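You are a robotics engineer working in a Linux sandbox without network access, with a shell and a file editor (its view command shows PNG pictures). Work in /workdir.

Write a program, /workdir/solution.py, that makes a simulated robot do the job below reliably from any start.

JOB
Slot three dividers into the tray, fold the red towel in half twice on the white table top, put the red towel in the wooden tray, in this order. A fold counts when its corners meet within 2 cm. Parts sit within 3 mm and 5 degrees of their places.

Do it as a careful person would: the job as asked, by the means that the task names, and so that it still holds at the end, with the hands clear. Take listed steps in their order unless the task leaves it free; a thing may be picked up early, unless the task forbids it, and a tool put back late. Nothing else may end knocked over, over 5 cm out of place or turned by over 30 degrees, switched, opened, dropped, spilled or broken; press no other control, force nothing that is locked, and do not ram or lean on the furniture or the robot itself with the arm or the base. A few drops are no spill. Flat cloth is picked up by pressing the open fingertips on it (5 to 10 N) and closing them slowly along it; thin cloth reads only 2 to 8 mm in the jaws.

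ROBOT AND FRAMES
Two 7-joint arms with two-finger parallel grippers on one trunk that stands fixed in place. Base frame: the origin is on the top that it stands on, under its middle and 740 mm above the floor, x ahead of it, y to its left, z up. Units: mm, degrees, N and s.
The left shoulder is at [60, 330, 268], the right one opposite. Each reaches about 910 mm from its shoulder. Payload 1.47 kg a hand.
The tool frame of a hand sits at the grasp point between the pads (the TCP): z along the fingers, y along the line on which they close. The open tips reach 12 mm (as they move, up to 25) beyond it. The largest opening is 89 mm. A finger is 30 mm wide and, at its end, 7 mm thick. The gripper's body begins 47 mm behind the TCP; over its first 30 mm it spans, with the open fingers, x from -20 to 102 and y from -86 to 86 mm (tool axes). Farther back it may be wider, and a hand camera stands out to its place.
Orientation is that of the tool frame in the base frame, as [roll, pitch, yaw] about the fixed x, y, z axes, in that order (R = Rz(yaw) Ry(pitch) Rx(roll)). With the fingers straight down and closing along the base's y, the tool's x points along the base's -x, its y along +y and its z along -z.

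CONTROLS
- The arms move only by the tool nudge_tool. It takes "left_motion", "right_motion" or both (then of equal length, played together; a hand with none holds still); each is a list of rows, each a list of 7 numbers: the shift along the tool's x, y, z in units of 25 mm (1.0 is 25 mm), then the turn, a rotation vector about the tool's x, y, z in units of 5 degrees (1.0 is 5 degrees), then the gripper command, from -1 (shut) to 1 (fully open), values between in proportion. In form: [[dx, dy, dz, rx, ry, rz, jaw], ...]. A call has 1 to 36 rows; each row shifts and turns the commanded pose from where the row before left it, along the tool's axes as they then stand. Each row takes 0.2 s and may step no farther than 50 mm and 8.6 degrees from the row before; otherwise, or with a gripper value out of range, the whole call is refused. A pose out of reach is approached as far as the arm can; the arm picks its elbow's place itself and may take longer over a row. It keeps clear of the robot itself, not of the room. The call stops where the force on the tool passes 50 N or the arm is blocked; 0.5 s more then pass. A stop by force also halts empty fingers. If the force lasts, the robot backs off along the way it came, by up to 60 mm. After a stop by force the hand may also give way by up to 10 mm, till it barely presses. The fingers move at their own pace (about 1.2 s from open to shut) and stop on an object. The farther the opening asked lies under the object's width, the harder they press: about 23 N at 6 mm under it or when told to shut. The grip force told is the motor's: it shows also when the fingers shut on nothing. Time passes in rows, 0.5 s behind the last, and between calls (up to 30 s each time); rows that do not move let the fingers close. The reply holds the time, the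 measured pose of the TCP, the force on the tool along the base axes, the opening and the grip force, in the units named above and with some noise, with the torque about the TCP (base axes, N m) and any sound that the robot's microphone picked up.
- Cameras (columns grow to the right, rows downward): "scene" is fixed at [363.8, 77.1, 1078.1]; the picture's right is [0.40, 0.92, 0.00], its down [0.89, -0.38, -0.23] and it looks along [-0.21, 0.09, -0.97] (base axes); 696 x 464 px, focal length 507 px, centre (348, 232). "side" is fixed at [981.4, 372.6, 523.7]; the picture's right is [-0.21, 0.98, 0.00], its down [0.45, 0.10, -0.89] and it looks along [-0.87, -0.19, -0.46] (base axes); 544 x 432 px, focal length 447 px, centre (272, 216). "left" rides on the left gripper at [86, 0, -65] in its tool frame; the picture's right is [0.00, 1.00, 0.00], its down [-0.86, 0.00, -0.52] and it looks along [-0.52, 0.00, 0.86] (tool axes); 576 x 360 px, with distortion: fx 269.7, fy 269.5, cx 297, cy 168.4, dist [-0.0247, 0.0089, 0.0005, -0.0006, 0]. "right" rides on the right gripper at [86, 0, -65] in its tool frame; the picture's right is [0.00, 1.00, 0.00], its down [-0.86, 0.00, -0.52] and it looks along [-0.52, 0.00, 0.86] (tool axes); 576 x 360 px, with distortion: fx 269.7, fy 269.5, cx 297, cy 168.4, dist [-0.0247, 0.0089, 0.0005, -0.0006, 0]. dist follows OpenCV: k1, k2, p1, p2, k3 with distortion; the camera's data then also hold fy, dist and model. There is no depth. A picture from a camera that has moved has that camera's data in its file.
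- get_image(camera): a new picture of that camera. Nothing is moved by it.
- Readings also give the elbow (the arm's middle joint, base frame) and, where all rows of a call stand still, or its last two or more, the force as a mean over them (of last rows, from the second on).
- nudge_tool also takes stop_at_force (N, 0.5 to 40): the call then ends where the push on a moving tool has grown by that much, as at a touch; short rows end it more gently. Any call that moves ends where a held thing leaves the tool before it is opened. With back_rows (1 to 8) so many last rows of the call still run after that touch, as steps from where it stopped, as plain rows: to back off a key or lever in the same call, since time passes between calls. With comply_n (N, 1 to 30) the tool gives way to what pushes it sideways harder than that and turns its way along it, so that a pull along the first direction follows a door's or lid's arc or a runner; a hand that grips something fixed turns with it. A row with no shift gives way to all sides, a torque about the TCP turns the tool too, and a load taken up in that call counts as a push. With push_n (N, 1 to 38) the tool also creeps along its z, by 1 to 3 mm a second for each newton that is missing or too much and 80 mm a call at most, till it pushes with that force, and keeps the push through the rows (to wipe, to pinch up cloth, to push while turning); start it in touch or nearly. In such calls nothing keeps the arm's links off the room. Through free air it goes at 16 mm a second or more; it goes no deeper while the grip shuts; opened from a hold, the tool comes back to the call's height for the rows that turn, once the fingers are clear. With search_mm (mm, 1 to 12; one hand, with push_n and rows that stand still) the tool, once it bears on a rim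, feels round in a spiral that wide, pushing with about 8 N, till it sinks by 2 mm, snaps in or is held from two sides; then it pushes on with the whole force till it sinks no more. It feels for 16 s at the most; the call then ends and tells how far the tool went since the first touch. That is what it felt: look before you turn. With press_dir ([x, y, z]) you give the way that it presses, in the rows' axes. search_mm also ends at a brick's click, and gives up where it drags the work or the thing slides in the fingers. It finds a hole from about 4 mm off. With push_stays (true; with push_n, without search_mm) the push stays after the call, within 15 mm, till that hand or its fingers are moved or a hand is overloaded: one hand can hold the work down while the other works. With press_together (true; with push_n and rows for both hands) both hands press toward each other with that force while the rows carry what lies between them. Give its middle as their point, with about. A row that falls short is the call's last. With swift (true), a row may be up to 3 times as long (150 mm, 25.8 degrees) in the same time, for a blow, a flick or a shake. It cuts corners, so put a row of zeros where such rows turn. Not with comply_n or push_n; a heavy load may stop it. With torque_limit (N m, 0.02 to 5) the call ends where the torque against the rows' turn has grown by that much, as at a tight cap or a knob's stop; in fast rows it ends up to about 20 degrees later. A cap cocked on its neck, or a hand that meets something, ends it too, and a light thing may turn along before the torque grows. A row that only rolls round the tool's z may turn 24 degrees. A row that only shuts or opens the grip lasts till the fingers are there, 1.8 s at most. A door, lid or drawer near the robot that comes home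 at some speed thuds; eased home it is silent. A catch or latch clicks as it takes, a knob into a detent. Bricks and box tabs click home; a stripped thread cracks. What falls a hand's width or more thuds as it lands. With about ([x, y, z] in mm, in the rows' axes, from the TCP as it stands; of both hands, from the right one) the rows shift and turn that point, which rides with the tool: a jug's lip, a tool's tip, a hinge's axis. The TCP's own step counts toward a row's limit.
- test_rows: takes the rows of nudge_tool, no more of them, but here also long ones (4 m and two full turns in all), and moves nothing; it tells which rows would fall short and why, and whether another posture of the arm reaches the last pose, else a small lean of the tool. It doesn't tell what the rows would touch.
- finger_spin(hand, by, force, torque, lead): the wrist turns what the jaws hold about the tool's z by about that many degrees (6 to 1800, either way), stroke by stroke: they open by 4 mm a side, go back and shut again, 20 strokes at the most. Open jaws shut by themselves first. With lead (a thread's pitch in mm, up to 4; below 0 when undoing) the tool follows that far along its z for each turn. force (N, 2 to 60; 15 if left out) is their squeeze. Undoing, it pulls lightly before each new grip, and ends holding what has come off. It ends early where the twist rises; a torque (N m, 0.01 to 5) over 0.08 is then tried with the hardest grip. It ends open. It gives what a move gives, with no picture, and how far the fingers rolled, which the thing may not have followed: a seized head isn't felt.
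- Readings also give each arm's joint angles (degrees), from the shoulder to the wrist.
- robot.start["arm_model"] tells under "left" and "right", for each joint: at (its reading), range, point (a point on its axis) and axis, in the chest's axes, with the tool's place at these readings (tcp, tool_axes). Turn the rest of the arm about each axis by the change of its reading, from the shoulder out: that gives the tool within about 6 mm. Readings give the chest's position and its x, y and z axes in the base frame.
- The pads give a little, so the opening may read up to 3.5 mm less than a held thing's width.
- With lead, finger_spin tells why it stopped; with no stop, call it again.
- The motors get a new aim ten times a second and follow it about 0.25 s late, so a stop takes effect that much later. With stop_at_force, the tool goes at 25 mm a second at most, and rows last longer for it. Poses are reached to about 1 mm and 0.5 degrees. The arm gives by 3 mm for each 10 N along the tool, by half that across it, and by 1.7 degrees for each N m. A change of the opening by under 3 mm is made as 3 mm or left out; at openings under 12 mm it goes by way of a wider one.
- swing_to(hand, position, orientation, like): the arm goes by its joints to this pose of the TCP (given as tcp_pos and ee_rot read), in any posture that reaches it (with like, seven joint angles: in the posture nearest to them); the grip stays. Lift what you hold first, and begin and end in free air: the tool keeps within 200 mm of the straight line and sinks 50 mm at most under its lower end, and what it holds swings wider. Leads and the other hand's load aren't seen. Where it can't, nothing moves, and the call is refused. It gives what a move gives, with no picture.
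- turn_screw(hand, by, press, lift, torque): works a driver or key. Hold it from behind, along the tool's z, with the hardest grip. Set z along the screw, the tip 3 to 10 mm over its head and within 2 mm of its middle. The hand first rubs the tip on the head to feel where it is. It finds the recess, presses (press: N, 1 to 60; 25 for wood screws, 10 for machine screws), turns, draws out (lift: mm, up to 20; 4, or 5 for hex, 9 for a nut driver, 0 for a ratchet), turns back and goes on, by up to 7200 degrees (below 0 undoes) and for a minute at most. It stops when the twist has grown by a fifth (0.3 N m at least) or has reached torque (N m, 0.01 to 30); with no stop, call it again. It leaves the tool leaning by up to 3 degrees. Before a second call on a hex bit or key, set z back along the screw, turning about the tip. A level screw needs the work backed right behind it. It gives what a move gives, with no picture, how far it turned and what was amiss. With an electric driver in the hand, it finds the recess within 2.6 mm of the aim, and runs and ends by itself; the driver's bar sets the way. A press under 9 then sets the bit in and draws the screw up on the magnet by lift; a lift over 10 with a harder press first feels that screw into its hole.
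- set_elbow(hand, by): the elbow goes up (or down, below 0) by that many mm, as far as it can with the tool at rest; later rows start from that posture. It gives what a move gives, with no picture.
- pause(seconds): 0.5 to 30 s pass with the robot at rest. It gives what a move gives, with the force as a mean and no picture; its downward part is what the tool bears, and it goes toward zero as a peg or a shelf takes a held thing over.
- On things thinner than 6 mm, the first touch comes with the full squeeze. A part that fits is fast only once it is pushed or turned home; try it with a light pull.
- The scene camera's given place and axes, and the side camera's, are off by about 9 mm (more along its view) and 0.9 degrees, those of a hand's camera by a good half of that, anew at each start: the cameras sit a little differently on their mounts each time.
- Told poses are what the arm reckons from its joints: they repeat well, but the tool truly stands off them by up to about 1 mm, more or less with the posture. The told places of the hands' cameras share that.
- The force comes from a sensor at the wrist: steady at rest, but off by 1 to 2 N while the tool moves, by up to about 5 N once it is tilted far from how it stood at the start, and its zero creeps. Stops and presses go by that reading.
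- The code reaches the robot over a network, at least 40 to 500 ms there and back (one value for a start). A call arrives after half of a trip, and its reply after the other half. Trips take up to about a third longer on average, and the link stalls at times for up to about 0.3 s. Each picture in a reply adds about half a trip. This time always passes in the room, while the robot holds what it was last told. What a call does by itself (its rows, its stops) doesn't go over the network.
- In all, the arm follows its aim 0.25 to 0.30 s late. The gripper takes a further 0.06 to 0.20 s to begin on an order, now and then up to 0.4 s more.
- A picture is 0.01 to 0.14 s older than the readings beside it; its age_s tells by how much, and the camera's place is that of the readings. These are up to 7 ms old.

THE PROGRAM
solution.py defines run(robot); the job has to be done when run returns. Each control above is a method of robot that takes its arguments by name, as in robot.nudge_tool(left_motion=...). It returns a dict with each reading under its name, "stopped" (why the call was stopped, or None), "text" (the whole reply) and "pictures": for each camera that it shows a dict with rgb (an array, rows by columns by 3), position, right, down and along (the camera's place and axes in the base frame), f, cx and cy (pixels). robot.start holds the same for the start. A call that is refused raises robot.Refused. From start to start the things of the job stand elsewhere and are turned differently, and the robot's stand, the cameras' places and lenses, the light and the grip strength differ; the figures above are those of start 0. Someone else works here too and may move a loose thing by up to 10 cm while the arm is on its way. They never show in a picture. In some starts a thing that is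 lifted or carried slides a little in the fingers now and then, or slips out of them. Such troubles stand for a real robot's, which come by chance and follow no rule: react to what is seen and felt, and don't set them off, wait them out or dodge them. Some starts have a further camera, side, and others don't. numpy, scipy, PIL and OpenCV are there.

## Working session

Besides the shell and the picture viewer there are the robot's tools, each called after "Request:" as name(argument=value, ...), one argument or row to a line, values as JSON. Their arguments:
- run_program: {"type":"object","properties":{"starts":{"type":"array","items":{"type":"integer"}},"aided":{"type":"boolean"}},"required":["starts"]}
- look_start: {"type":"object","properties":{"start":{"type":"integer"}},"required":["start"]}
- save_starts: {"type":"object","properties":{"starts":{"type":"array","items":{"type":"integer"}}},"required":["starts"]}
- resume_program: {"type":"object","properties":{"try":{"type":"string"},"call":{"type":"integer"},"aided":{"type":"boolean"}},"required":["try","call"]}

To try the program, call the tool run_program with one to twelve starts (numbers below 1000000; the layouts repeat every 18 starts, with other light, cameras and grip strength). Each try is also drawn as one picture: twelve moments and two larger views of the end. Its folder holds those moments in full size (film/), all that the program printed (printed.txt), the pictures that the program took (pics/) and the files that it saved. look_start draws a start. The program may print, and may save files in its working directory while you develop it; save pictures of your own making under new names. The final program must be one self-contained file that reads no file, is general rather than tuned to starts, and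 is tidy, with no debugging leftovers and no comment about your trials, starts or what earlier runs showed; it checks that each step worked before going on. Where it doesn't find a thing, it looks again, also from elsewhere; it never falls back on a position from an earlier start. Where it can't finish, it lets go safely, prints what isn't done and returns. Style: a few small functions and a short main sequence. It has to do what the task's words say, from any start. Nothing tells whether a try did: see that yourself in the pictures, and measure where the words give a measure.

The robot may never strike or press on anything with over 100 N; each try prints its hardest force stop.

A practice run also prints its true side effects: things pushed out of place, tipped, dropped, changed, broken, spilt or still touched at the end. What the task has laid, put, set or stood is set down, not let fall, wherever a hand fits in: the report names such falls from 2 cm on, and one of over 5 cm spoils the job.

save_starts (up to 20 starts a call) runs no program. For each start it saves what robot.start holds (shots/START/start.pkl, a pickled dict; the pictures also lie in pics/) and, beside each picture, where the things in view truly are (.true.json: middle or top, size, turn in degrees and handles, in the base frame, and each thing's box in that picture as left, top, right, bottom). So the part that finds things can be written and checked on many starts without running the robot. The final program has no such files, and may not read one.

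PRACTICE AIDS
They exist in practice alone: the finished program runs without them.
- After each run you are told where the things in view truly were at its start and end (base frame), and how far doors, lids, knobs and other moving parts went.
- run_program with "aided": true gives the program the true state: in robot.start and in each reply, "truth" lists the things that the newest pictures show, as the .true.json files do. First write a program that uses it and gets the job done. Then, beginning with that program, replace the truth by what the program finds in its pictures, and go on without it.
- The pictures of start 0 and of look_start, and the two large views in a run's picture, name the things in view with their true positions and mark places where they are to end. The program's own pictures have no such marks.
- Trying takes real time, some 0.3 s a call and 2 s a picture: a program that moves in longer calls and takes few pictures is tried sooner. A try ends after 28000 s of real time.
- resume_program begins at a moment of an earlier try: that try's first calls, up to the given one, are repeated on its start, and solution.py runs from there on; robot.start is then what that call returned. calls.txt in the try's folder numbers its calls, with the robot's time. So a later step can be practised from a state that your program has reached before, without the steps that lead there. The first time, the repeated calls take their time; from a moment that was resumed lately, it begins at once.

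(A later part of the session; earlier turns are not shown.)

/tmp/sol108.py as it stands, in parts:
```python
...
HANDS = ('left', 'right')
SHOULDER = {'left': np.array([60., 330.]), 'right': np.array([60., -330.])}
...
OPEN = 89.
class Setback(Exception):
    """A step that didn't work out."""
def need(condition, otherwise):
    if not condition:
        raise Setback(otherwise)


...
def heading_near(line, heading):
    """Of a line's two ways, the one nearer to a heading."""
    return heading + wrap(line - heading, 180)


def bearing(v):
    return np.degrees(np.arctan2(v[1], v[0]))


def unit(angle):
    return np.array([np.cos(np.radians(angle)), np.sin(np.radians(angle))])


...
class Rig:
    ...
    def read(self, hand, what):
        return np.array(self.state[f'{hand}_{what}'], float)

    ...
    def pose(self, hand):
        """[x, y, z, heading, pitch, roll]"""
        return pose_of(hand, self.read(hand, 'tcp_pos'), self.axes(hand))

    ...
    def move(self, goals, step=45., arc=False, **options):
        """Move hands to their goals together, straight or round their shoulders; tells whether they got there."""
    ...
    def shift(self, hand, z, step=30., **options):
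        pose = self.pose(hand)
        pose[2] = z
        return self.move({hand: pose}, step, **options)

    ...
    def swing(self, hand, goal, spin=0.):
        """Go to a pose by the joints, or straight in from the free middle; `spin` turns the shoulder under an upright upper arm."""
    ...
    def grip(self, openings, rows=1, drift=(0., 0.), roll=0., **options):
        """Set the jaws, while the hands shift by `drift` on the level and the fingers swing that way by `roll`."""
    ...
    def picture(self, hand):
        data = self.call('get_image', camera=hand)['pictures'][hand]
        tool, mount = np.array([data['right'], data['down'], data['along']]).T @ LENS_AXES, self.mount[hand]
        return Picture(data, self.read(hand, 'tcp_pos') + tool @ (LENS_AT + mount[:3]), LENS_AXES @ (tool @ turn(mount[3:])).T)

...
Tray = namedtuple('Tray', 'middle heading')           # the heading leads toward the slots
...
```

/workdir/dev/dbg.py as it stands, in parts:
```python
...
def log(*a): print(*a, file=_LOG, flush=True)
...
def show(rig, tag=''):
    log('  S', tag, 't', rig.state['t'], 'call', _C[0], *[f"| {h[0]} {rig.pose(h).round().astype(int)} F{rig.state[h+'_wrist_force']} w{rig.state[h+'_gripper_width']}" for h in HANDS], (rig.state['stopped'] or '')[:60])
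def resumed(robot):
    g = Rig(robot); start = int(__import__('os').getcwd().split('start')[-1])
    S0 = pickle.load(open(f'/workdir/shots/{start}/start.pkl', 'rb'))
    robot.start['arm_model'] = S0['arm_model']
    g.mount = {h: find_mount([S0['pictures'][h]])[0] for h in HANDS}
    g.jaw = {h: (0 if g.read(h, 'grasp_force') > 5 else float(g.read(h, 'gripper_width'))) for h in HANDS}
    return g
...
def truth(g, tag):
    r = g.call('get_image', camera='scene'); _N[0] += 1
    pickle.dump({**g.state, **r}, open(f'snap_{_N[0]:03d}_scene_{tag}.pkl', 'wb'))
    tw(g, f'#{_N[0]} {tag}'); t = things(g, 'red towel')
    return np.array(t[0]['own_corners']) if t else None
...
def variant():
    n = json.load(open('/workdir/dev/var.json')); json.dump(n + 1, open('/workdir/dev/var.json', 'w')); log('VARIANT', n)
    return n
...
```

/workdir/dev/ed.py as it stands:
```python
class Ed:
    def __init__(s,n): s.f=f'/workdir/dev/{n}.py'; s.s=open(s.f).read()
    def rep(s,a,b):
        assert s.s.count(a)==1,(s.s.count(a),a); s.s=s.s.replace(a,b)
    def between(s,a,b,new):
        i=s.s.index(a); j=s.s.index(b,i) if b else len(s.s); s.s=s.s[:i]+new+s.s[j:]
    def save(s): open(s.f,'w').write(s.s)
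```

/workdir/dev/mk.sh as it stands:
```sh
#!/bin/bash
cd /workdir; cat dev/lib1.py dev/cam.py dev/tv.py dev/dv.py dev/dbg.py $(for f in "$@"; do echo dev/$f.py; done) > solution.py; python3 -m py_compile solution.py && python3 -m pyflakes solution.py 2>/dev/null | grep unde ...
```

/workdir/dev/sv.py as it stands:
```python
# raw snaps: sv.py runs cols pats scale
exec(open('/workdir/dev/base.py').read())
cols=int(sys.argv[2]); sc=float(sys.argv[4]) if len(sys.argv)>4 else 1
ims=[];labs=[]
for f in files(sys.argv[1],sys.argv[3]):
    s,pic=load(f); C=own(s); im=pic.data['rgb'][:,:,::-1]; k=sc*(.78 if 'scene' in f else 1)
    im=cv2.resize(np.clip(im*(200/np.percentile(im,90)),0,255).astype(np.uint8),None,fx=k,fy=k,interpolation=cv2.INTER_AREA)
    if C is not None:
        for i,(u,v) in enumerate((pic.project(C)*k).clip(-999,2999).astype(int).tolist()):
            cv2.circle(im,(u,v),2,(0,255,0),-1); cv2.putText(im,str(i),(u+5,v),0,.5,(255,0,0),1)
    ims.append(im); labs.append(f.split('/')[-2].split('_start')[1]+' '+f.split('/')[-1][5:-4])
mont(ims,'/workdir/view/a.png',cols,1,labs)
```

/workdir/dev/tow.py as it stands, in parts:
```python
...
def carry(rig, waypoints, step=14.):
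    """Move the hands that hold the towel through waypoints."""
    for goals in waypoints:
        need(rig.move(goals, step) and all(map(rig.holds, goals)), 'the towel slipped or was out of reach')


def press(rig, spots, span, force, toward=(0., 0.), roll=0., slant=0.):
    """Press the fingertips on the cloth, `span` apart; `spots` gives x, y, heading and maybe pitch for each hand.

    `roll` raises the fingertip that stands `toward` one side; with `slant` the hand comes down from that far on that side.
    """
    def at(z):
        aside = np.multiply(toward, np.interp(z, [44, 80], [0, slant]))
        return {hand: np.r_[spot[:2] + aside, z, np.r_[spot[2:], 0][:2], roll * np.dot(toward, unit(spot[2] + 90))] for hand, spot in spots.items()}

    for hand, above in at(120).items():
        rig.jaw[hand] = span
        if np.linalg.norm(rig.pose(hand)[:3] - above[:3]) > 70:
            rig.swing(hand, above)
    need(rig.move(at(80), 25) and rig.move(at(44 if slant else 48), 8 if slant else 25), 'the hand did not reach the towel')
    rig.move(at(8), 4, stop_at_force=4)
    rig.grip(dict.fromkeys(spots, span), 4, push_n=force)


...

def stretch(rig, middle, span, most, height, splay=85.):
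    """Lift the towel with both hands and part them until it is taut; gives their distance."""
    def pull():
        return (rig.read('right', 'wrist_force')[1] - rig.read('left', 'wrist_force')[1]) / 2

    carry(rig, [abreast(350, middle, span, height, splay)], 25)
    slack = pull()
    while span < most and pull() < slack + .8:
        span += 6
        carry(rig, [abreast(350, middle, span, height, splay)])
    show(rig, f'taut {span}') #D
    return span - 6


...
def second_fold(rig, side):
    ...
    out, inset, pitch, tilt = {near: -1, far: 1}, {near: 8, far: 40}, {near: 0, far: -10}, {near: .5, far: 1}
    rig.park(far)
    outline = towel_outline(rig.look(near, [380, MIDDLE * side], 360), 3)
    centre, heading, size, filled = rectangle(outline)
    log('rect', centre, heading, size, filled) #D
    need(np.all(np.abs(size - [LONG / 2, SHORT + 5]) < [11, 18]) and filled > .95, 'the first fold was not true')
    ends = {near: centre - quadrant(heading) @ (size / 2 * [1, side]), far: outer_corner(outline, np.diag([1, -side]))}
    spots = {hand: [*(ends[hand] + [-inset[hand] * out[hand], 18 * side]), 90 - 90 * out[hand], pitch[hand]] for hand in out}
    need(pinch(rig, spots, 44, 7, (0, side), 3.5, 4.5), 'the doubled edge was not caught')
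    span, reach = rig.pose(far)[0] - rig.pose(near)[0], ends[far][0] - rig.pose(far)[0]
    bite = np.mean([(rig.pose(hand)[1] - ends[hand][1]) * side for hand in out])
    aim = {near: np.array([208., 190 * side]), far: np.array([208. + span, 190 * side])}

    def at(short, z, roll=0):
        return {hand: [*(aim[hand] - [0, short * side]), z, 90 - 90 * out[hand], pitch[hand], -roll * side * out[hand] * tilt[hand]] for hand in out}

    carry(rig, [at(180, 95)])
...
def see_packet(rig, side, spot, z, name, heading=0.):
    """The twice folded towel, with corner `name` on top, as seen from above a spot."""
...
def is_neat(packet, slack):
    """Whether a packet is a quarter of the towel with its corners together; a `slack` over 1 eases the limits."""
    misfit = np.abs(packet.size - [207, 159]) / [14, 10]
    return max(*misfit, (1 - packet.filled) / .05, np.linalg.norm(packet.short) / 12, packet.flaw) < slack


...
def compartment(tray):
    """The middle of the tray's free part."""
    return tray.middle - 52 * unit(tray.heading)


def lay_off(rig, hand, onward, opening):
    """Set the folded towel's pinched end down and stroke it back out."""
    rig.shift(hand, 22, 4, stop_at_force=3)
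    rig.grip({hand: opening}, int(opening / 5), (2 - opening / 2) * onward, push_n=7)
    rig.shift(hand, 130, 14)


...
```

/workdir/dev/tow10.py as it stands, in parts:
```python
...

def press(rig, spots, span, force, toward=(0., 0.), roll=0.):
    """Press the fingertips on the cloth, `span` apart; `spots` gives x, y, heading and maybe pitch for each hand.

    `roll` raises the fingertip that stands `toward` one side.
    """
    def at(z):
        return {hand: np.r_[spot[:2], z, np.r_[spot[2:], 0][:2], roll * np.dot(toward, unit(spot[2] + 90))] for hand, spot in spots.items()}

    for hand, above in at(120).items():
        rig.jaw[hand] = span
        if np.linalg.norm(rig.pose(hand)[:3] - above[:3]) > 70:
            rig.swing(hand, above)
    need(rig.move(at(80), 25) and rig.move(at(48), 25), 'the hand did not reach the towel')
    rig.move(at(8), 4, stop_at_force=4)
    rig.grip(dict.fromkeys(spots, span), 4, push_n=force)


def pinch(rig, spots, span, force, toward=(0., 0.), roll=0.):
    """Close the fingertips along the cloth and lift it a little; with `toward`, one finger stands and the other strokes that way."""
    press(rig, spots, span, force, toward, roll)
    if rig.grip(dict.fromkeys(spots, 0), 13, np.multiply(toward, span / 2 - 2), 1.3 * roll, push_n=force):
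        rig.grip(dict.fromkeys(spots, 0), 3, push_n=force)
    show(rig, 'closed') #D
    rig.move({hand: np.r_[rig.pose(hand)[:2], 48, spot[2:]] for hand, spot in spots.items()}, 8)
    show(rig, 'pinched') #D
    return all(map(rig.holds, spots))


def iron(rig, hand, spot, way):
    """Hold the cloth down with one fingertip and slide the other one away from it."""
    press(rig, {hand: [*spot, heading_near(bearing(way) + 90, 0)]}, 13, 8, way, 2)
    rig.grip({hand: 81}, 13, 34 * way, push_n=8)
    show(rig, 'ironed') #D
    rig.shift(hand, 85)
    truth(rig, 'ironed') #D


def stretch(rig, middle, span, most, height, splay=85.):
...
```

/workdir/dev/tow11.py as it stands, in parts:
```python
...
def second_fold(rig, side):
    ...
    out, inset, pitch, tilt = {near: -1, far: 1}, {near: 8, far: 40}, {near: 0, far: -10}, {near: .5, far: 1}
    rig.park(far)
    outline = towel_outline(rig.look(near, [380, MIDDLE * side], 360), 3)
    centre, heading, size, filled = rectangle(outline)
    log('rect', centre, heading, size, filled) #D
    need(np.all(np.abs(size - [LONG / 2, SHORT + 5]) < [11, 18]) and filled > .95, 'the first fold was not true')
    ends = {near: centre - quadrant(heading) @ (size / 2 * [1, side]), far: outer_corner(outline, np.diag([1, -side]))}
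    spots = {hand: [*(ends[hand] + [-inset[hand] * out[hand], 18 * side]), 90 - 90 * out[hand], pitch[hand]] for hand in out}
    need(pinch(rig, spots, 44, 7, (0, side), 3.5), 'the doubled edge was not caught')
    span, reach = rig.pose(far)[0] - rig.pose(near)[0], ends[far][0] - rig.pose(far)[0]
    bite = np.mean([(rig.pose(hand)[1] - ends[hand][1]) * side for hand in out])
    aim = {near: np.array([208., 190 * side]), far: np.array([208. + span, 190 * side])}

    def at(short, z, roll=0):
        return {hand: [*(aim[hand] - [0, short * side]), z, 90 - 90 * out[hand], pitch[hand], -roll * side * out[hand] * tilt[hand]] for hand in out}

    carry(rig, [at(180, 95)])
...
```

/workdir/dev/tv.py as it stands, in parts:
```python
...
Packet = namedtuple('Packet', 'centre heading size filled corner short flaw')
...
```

View /workdir/view/a.png

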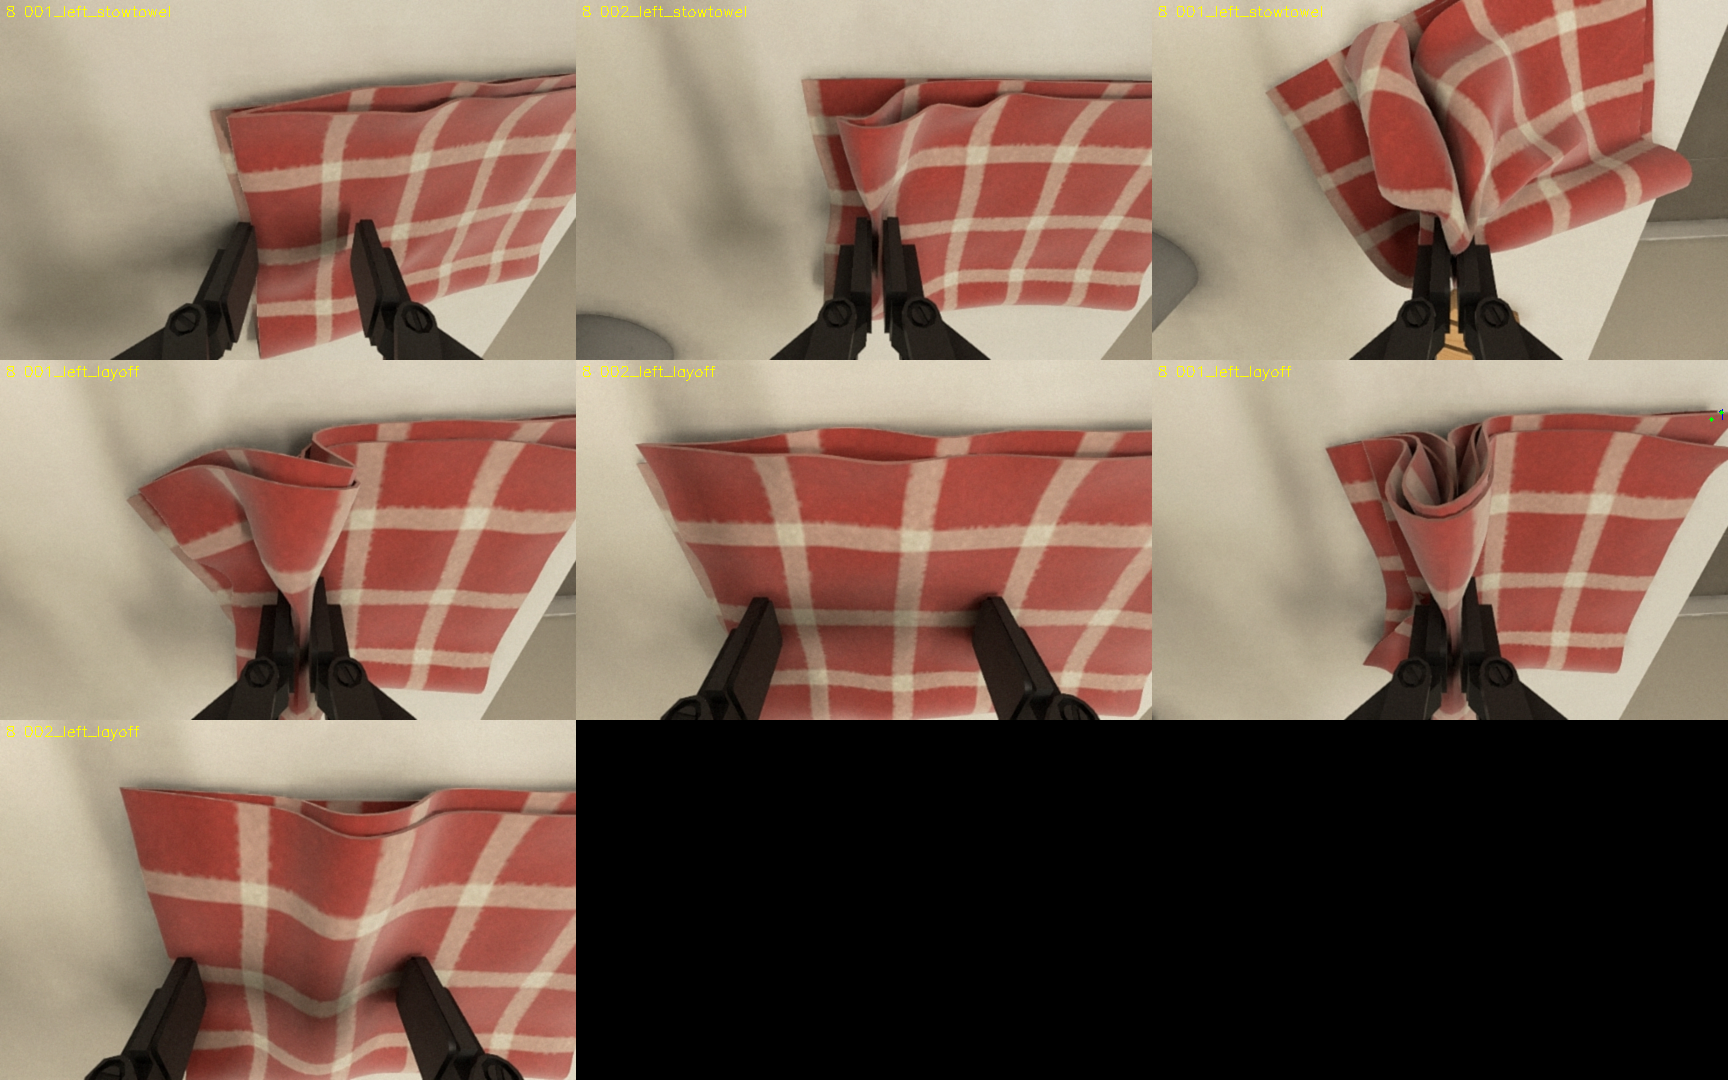

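```bash
cd /workdir; cp dev/tow.py dev/tow12.py; cat > /tmp/e.py <<'EOF'
exec(open('/workdir/dev/ed.py').read())
e=Ed('tow')
e.between('def press(rig', 'def stretch(rig', '''def press(rig, spots, span, force, toward=(0., 0.), roll=0.):
    """Press the fingertips on the cloth, `span` apart; `spots` gives x, y, heading and maybe pitch for each hand.

    `roll` raises the fingertip that stands `toward` one side.
    """
    def at(z):
        return {hand: np.r_[spot[:2], z, np.r_[spot[2:], 0][:2], roll * np.dot(toward, unit(spot[2] + 90))] for hand, spot in spots.items()}

    for hand, above in at(120).items():
        rig.jaw[hand] = span
        if np.linalg.norm(rig.pose(hand)[:3] - above[:3]) > 70:
            rig.swing(hand, above)
    need(rig.move(at(80), 25) and rig.move(at(48), 25), 'the hand did not reach the towel')
    rig.move(at(8), 4, stop_at_force=4)
    rig.grip(dict.fromkeys(spots, span), 4, push_n=force)


def pinch(rig, spots, span, force, toward=(0., 0.), roll=0.):
    """Close the fingertips along the cloth and lift it a little; with `toward`, one finger stands and the other strokes that way."""
    press(rig, spots, span, force, toward, roll)
    if rig.grip(dict.fromkeys(spots, 0), 13, np.multiply(toward, span / 2 - 2), 1.3 * roll, push_n=force):
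        rig.grip(dict.fromkeys(spots, 0), 3, push_n=force)
    show(rig, 'closed') #D
    rig.move({hand: np.r_[rig.pose(hand)[:2], 48, spot[2:]] for hand, spot in spots.items()}, 8)
    show(rig, 'pinched') #D
    return all(map(rig.holds, spots))


def iron(rig, hand, spot, way):
    """Hold the cloth down with one fingertip and slide the other one away from it."""
    press(rig, {hand: [*spot, heading_near(bearing(way) + 90, bearing(spot - SHOULDER[hand]))]}, 13, 8, way, 2)
    rig.grip({hand: 81}, 13, 34 * way, push_n=8)
    rig.shift(hand, 85)
    truth(rig, 'ironed') #D


''')
e.rep("(0, side), 3.5, 4.5)", "(0, side), 3.5)")
e.between('def lay_off(', None, '''def lay_off(rig, hand, onward):
    """Set the folded towel's pinched end down and stroke it back out."""
    rig.shift(hand, 22, 4, stop_at_force=3)
    rig.grip({hand: 86}, 17, -41 * onward, push_n=7)
    rig.shift(hand, 130, 14)


def take_packet(rig, side, packet, name):
    """Gather up all layers of the folded towel near the end that has no corners; jaws that stay wide have jammed on a crease."""
    hand = HANDS[::side][0]
    for inside, widest in ((69, 9.5), (73, 9.5), (65, 11), (70, 14)):
        onward = unit(packet.heading)
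        spot = packet.centre + (inside - packet.size[0] / 2) * onward
        if pinch(rig, {hand: [*spot, packet.heading + 90 * side]}, OPEN, 10, onward) and 3.5 < rig.read(hand, 'gripper_width') < widest:
            rig.picture(hand) #D
            return
        rig.picture(hand) #D
        lay_off(rig, hand, onward)
        packet = see_packet(rig, side, packet.centre, 6, name)
        need(is_neat(packet, 2), 'the folds came undone')
    raise Setback('the folded towel was not caught')


def stow_towel(rig, tray, packet, name):
    """Draw the folded towel in over the tray's front, so that it trails flat, and stroke out the pinch; gives the packet as it lies then."""
    side = int(np.sign(tray.middle[1]))
    hand, place, ahead = HANDS[::side][0], compartment(tray), heading_near(tray.heading, 0)
    front = (tray.middle - place) @ unit(ahead) + 230

    def at(x, z, roll=0):
        return {hand: [*(place + x * unit(ahead)), z, ahead + 90 * side, 0, roll * side]}

    take_packet(rig, side, packet, name)
    carry(rig, [{hand: rig.pose(hand) + [x, 0, z, 0, 0, 0]} for x, z in ((20, 50), (65, 105), (95, 165))], 16)
    truth(rig, 'hanging') #D
    carry(rig, [{hand: [place[0] + front, 300 * side, 220, 90 * side]}, at(front, 220), at(front, 170)], 25)
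    carry(rig, [at(100, 132), at(30, 88, 10), at(-16, 68, 20)], 14)
    carry(rig, [at(6, 42, 18), at(0, 40)], 6)
    show(rig, 'down'); rig.picture(hand) #D
    lay_off(rig, hand, unit(ahead))
    return see_packet(rig, side, place, 12, name, 90 * side)
''')
e.save()
EOF
python /tmp/e.py; dev/mk.sh div tow x28
```

```text
(no output)
```

Request:
resume_program(
  try="111_start8",
  call=311,
  aided=true,
)

```text
start 8: the program ran to its end; ended at 591 s after 27 calls; force stops 0; side effects: none; picture: runs/123_start8/film.png
truly, at the start (base frame, mm): tray divider middle [262.0, -159.0, 30.0], turned 145.0 degrees; tray divider middle [284.0, -126.0, 30.0], turned 145.0 degrees; tray divider middle [307.0, -93.0, 30.0], turned 145.0 degrees; red towel middle [210.0, 162.0, 20.0], its own corners [[270.0, 258.0, 1.0], [165.0, 260.0, 3.0], [83.0, 53.0, 1.0], [297.0, 104.0, 1.0]], 28% lying open; white table top top [100.0, 200.0, 0.0], turned 90.0 degrees; wooden tray top [274.0, 550.0, 6.0], turned 90.0 degrees; wooden tray middle [222.0, 550.0, 20.0], turned 90.0 degrees; slotted block middle [284.0, -126.0, 11.0], turned 145.0 degrees
truly, at the end (base frame, mm): tray divider middle [146.0, 548.0, 30.0], turned -90.0 degrees; tray divider middle [111.0, 549.0, 30.0], turned -90.0 degrees; tray divider middle [75.0, 550.0, 30.0], turned -90.0 degrees; red towel middle [259.0, 551.0, 14.0], its own corners [[351.0, 624.0, 22.0], [347.0, 631.0, 7.0], [347.0, 635.0, 9.0], [349.0, 635.0, 16.0]], 23% lying open; white table top top [100.0, 200.0, 0.0], turned 90.0 degrees; wooden tray top [275.0, 549.0, 6.0], turned 90.0 degrees; wooden tray middle [223.0, 549.0, 20.0], turned 90.0 degrees
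```

```bash
cd /workdir; cat > dev/rl.sh <<'EOF'
#!/bin/bash
for d in /workdir/runs/$1; do echo == $(basename $d); sed -e 's/array//g; s/F\[[^]]*\]//g; s/  */ /g; s/\([0-9]\.[0-9][0-9]\)[0-9]*/\1/g; s/, /,/g; s/| r .*//' $d/log.txt | cut -c1-150; done
EOF
chmod +x dev/rl.sh; dev/rl.sh 123_start8; python dev/sv.py '123_start8' 3 'left' 1
```

```text
== 123_start8
 S closed t 558.8 call 6 | l [313 134 28 87 0 0] w7.3 
 S pinched t 560.0 call 7 | l [312 135 44 87 0 0] w7.3 
 T #1 takepacket t 560.0 call 8 ([[423,200,17],[419,209,1],[420,212,3],[422,212,11]],0.17,62.0,'spread',18)
 T #2 hanging t 565.0 call 12 ([[436,206,83],[405,208,73],[413,214,74],[433,213,78]],0.07,223.0,'spread',32)
 S down t 579.9 call 20 | l [275 551 42 90 0 0] w7.6 
 T #3 stowtowel t 579.9 call 21 ([[355,624,22],[350,631,7],[351,635,9],[353,635,16]],0.14,58.0,'spread',17)
 T #4 seepacket t 590.6 call 27 ([[351,624,22],[347,631,7],[347,635,9],[349,635,16]],0.23,40.0,'spread',17)
packet [259.4 548.9] 1.34 [185.1 165.9] 0.97 [350.6 634.5] [ 0.4 10.5] 0.32
NEAT 1.6
```

View /workdir/view/a.png

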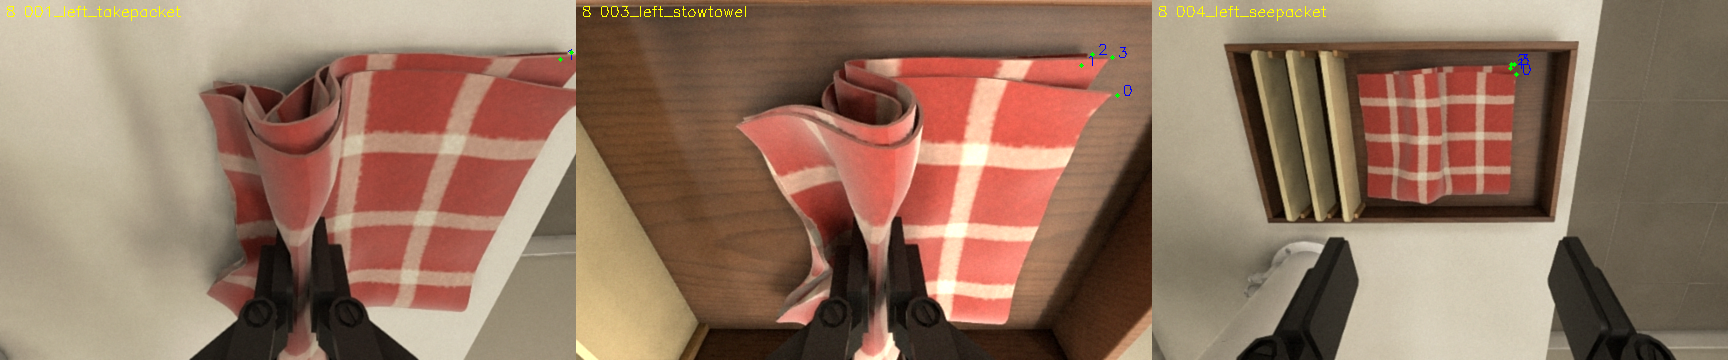

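```bash
cd /workdir; cat > /tmp/e.py <<'EOF'
exec(open('/workdir/dev/ed.py').read())
e=Ed('tow')
e.rep('''def lay_off(rig, hand, onward):
    """Set the folded towel's pinched end down and stroke it back out."""''','''def lay_off(rig, hand, onward, slack):
    """Set the folded towel's pinched end down, stroke it back out and draw some slack out of the rest."""''')
e.rep("-41 * onward", "-(41 + slack) * onward")
e.rep("lay_off(rig, hand, onward)\n", "lay_off(rig, hand, onward, 6)\n")
e.rep("lay_off(rig, hand, unit(ahead))", "lay_off(rig, hand, unit(ahead), 19)")
e.rep("at(30, 88, 10), at(-16, 68, 20)", "at(45, 90, 10), at(4, 68, 20)")
e.rep("at(6, 42, 18), at(0, 40)", "at(24, 42, 18), at(19, 40)")
e.save()
EOF
python /tmp/e.py; cat > dev/x28.py <<'EOF'
@guarded
def run(robot):
    rig = resumed(robot); side = 1
    n = variant()
    d = [[4, 0], [-4, 6], [0, -8], [7, 8], [-8, -4], [2, 14]][n % 6]
    packet = Packet(np.array([305.3, 135.4]) + d, -3.11, np.array([209.5, 161.5]), 1, None, None, 0)
    tray = Tray(np.array([222.42, 549.92]), 180.26)
    try:
        packet = stow_towel(rig, tray, packet, 0)
        log('NEAT', [s for s in (1, 1.3, 1.6, 2, 3, 99) if is_neat(packet, s)][0])
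    except Setback as e:
        log('SETBACK', e); truth(rig, 'setback')
EOF
echo 0 > dev/var.json; dev/mk.sh div tow x28
```

```text
(no output)
```

Request:
resume_program(
  try="111_start8",
  call=311,
  aided=true,
)

```text
start 8: the program ran to its end; ended at 645 s after 55 calls; force stops 0; side effects: none; picture: runs/124_start8/film.png
truly, at the start (base frame, mm): tray divider middle [262.0, -159.0, 30.0], turned 145.0 degrees; tray divider middle [284.0, -126.0, 30.0], turned 145.0 degrees; tray divider middle [307.0, -93.0, 30.0], turned 145.0 degrees; red towel middle [210.0, 162.0, 20.0], its own corners [[270.0, 258.0, 1.0], [165.0, 260.0, 3.0], [83.0, 53.0, 1.0], [297.0, 104.0, 1.0]], 28% lying open; white table top top [100.0, 200.0, 0.0], turned 90.0 degrees; wooden tray top [274.0, 550.0, 6.0], turned 90.0 degrees; wooden tray middle [222.0, 550.0, 20.0], turned 90.0 degrees; slotted block middle [284.0, -126.0, 11.0], turned 145.0 degrees
truly, at the end (base frame, mm): tray divider middle [146.0, 548.0, 30.0], turned -90.0 degrees; tray divider middle [111.0, 550.0, 30.0], turned -90.0 degrees; tray divider middle [75.0, 550.0, 30.0], turned -90.0 degrees; red towel middle [270.0, 553.0, 18.0], its own corners [[359.0, 623.0, 22.0], [354.0, 627.0, 7.0], [352.0, 636.0, 9.0], [356.0, 634.0, 16.0]], 20% lying open; white table top top [100.0, 200.0, 0.0], turned 90.0 degrees; wooden tray top [275.0, 549.0, 6.0], turned 90.0 degrees; wooden tray middle [223.0, 549.0, 20.0], turned 90.0 degrees
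```

Request:
resume_program(
  try="111_start8",
  call=311,
  aided=true,
)

```text
start 8: the program ran to its end; ended at 592 s after 27 calls; force stops 0; side effects: none; picture: runs/125_start8/film.png
truly, at the start (base frame, mm): tray divider middle [262.0, -159.0, 30.0], turned 145.0 degrees; tray divider middle [284.0, -126.0, 30.0], turned 145.0 degrees; tray divider middle [307.0, -93.0, 30.0], turned 145.0 degrees; red towel middle [210.0, 162.0, 20.0], its own corners [[270.0, 258.0, 1.0], [165.0, 260.0, 3.0], [83.0, 53.0, 1.0], [297.0, 104.0, 1.0]], 28% lying open; white table top top [100.0, 200.0, 0.0], turned 90.0 degrees; wooden tray top [274.0, 550.0, 6.0], turned 90.0 degrees; wooden tray middle [222.0, 550.0, 20.0], turned 90.0 degrees; slotted block middle [284.0, -126.0, 11.0], turned 145.0 degrees
truly, at the end (base frame, mm): tray divider middle [146.0, 548.0, 30.0], turned -90.0 degrees; tray divider middle [111.0, 549.0, 30.0], turned -90.0 degrees; tray divider middle [75.0, 550.0, 30.0], turned -90.0 degrees; red towel middle [260.0, 545.0, 12.0], its own corners [[361.0, 617.0, 23.0], [355.0, 624.0, 7.0], [356.0, 629.0, 9.0], [359.0, 628.0, 16.0]], 25% lying open; white table top top [100.0, 200.0, 0.0], turned 90.0 degrees; wooden tray top [275.0, 549.0, 6.0], turned 90.0 degrees; wooden tray middle [223.0, 549.0, 20.0], turned 90.0 degrees
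```

Request:
resume_program(
  try="111_start8",
  call=311,
  aided=true,
)

```text
start 8: the program ran to its end; ended at 590 s after 27 calls; force stops 0; side effects: none; picture: runs/126_start8/film.png
truly, at the start (base frame, mm): tray divider middle [262.0, -159.0, 30.0], turned 145.0 degrees; tray divider middle [284.0, -126.0, 30.0], turned 145.0 degrees; tray divider middle [307.0, -93.0, 30.0], turned 145.0 degrees; red towel middle [210.0, 162.0, 20.0], its own corners [[270.0, 258.0, 1.0], [165.0, 260.0, 3.0], [83.0, 53.0, 1.0], [297.0, 104.0, 1.0]], 28% lying open; white table top top [100.0, 200.0, 0.0], turned 90.0 degrees; wooden tray top [274.0, 550.0, 6.0], turned 90.0 degrees; wooden tray middle [222.0, 550.0, 20.0], turned 90.0 degrees; slotted block middle [284.0, -126.0, 11.0], turned 145.0 degrees
truly, at the end (base frame, mm): tray divider middle [146.0, 548.0, 30.0], turned -90.0 degrees; tray divider middle [111.0, 549.0, 30.0], turned -90.0 degrees; tray divider middle [75.0, 550.0, 30.0], turned -90.0 degrees; red towel middle [262.0, 558.0, 14.0], its own corners [[361.0, 627.0, 22.0], [358.0, 632.0, 7.0], [357.0, 637.0, 8.0], [358.0, 638.0, 16.0]], 24% lying open; white table top top [100.0, 200.0, 0.0], turned 90.0 degrees; wooden tray top [275.0, 549.0, 6.0], turned 90.0 degrees; wooden tray middle [223.0, 549.0, 20.0], turned 90.0 degrees
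```

```bash
cd /workdir; dev/rl.sh '12[456]_start8'; python dev/sv.py '12[456]_start8' 3 'left' 0.9
```

```text
== 124_start8
VARIANT 0
 S closed t 558.6 call 6 | l [317 133 29 87 0 0] w13.7 
 S pinched t 560.5 call 7 | l [317 135 44 87 0 0] w9.5 
 T #1 takepacket t 560.5 call 8 ([[411,201,16],[408,208,1],[409,212,3],[411,212,10]],0.17,65.0,'spread',17)
 T #2 seepacket t 572.7 call 14 ([[407,200,18],[405,208,1],[406,211,3],[407,211,11]],0.25,26.0,'spread',18)
packet [301. 134.9] -2.34 [203.5 159.8] 0.98 [406.8 210.4] [-1.2 9. ] 0.34
 S closed t 585.8 call 20 | l [316 133 29 88 0 0] w13.7 
 S pinched t 587.0 call 21 | l [315 134 43 88 0 0] w12.9 
 T #3 takepacket t 587.0 call 22 ([[409,202,17],[407,210,1],[407,213,3],[409,213,11]],0.18,57.0,'spread',18)
 T #4 seepacket t 599.4 call 28 ([[403,202,18],[400,210,1],[401,214,3],[403,213,11]],0.26,22.0,'spread',19)
packet [297. 135.2] -1.33 [205.6 159.9] 0.98 [402.3 212.8] [-1.2 9. ] 0.32
 S closed t 612.5 call 34 | l [303 132 28 89 -1 0] w10.4 
 S pinched t 613.8 call 35 | l [302 135 42 89 0 0] w9.2 
 T #5 takepacket t 613.8 call 36 ([[411,204,17],[407,212,1],[408,215,3],[409,215,11]],0.17,57.0,'spread',18)
 T #6 hanging t 619.0 call 40 ([[417,210,80],[392,205,65],[396,218,75],[409,219,75]],0.07,221.0,'spread',29)
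 S down t 634.2 call 48 | l [294 551 43 90 0 0] w10.1 
 T #7 stowtowel t 634.2 call 49 ([[374,625,21],[368,629,7],[366,637,8],[370,635,16]],0.15,57.0,'spread',19)
 T #8 seepacket t 644.7 call 55 ([[359,623,22],[354,627,7],[352,636,9],[356,634,16]],0.2,55.0,'spread',19)
packet [276.6 551.5] -1.65 [159.7 167.8] 0.96 [359.4 634.7] [ 0.4 10.5] 0.32
NEAT 99
== 125_start8
VARIANT 1
 S closed t 558.5 call 6 | l [308 141 29 87 0 0] w10.4 
 S pinched t 559.8 call 7 | l [308 141 44 87 0 0] w7.3 
 T #1 takepacket t 559.8 call 8 ([[420,199,16],[417,207,1],[418,210,3],[420,210,10]],0.18,58.0,'spread',17)
 T #2 hanging t 564.7 call 12 ([[442,199,80],[412,206,72],[420,211,73],[435,206,73]],0.08,222.0,'spread',31)
 S down t 581.1 call 20 | l [294 551 42 91 0 0] w7.6 
 T #3 stowtowel t 581.1 call 21 ([[373,618,23],[367,626,7],[368,630,9],[371,629,16]],0.15,54.0,'spread',19)
 T #4 seepacket t 591.6 call 27 ([[361,617,23],[355,624,7],[356,629,9],[359,628,16]],0.25,32.0,'spread',19)
packet [258.1 543.3] 0.84 [207.4 163.9] 0.98 [360.8 628.2] [ 1.5 10.5] 0.38
NEAT 1
== 126_start8
VARIANT 2
 S closed t 558.6 call 6 | l [314 126 28 87 0 -1] w6.7 
 S pinched t 559.9 call 7 | l [313 127 44 87 0 0] w5.9 
 T #1 takepacket t 559.9 call 8 ([[425,197,18],[422,206,1],[423,209,3],[424,209,10]],0.18,67.0,'spread',19)
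 T #2 hanging t 564.8 call 12 ([[449,202,84],[420,203,70],[428,212,76],[442,211,82]],0.08,223.0,'spread',32)
 S down t 579.6 call 20 | l [294 552 42 90 0 0] w6.7 
 T #3 stowtowel t 579.6 call 21 ([[375,632,22],[371,637,7],[369,643,8],[370,643,15]],0.16,66.0,'spread',18)
 T #4 seepacket t 589.6 call 27 ([[361,627,22],[358,632,7],[357,637,8],[358,638,16]],0.24,46.0,'spread',17)
packet [261.2 556.1] -1.64 [193.7 164.4] 0.96 [361.4 637.7] [ 0.4 10.5] 0.37
NEAT 1
```

View /workdir/view/a.png

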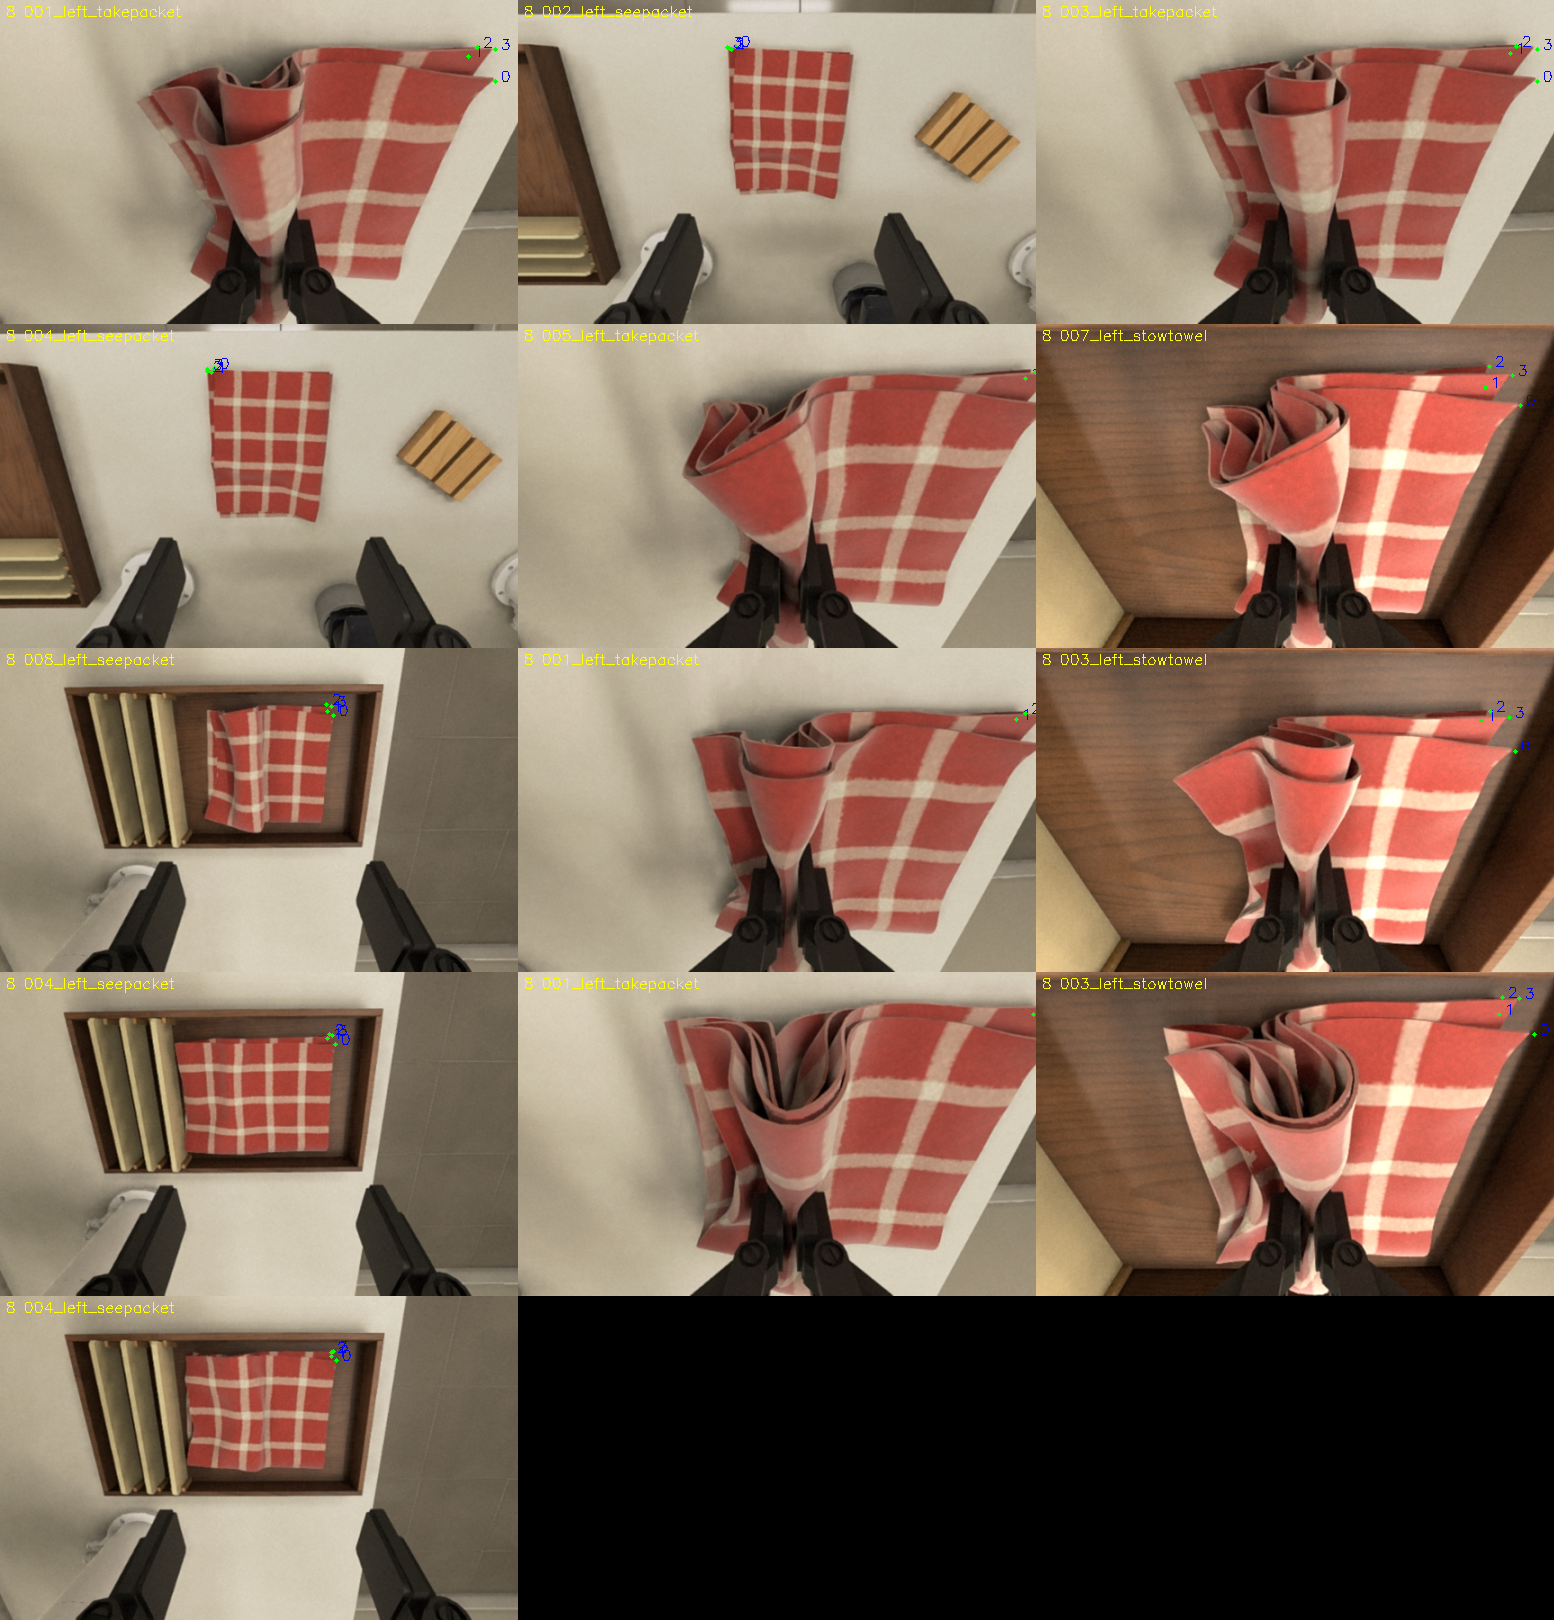

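```bash
cd /workdir; for d in runs/11[01]_start* runs/10[5-9]_start*; do echo -n "$(basename $d): "; grep -E "^stripe \[330" $d/log.txt | awk '{printf "%.0f ", $(NF-1)}'; echo; done 2>/dev/null | grep -v ': $'; grep -h -B1 "^stripe \[330" runs/111_start*/log.txt | grep "firstfold" | cut -c1-170
```

```text
111_start13: 1 -1 2 
111_start17: -22 
111_start3: 2 -3 
111_start8: 19 
108_start2: -1 
  T #38 firstfold t 471.1 call 245 ([[469, 332, -81], [446, 19, -108], [229, -6, 3], [197, 312, 3]], 0.68, 15.0, 'spread', 422)
  T #42 firstfold t 515.5 call 260 ([[453, 290, -72], [445, -29, -69], [163, 42, 14], [180, 292, 2]], 0.7, 42.0, 'spread', 422)
  T #38 firstfold t 472.9 call 248 ([[466, 339, -82], [448, 25, -108], [232, -1, 6], [191, 296, 2]], 0.68, 13.0, 'spread', 422)
  T #35 firstfold t 374.5 call 210 ([[123, -3, 6], [123, 312, 1], [446, 318, -108], [448, -3, -107]], 0.75, 7.0, 'spread', 469)
```

```bash
cd /workdir; for d in runs/11[01]_start* runs/10[0-9]_start*; do grep -B1 -E "^stripe \[ ?330\. " $d/log.txt | grep -v '^--' | sed -e 's/.*(\[\[/[[/; s/\([0-9]\.[0-9][0-9]\)[0-9]*/\1/g; s/, /,/g' | paste - - | sed "s/^/$(basename $d) /" | cut -c1-170; done 2>/dev/null
```

```text
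111_start11 [[487,-321,1],[481,-5,1],[186,4,14],[157,-313,1]],0.83,35.0,'spread',447)	stripe [ 330.  -153.5] 4.68 0.23
111_start13 [[469,332,-81],[446,19,-108],[229,-6,3],[197,312,3]],0.68,15.0,'spread',422)	stripe [330.  158.1] 0.79 0.21
111_start14 [[502,-326,7],[488,-7,1],[185,-2,23],[162,-306,1]],0.84,32.0,'spread',453)	stripe [ 330.  -158.1] 2.02 0.22
111_start17 [[453,290,-72],[445,-29,-69],[163,42,14],[180,292,2]],0.7,42.0,'spread',422)	stripe [330.  132.3] -22.38 0.21
111_start2 [[548,-311,6],[481,-5,1],[191,7,4],[127,-292,1]],0.87,31.0,'spread',478)	stripe [ 330.  -155.8] 4.49 0.22
111_start3 [[466,339,-82],[448,25,-108],[232,-1,6],[191,296,2]],0.68,13.0,'spread',422)	stripe [330.  163.5] 1.96 0.21
111_start6 [[478,-304,2],[496,-7,1],[200,16,2],[123,-284,1]],0.81,27.0,'spread',464)	stripe [ 330.  -147.1] 4.65 0.22
111_start8 [[123,-3,6],[123,312,1],[446,318,-108],[448,-3,-107]],0.75,7.0,'spread',469)	stripe [330.  156.5] 18.52 0.23
```

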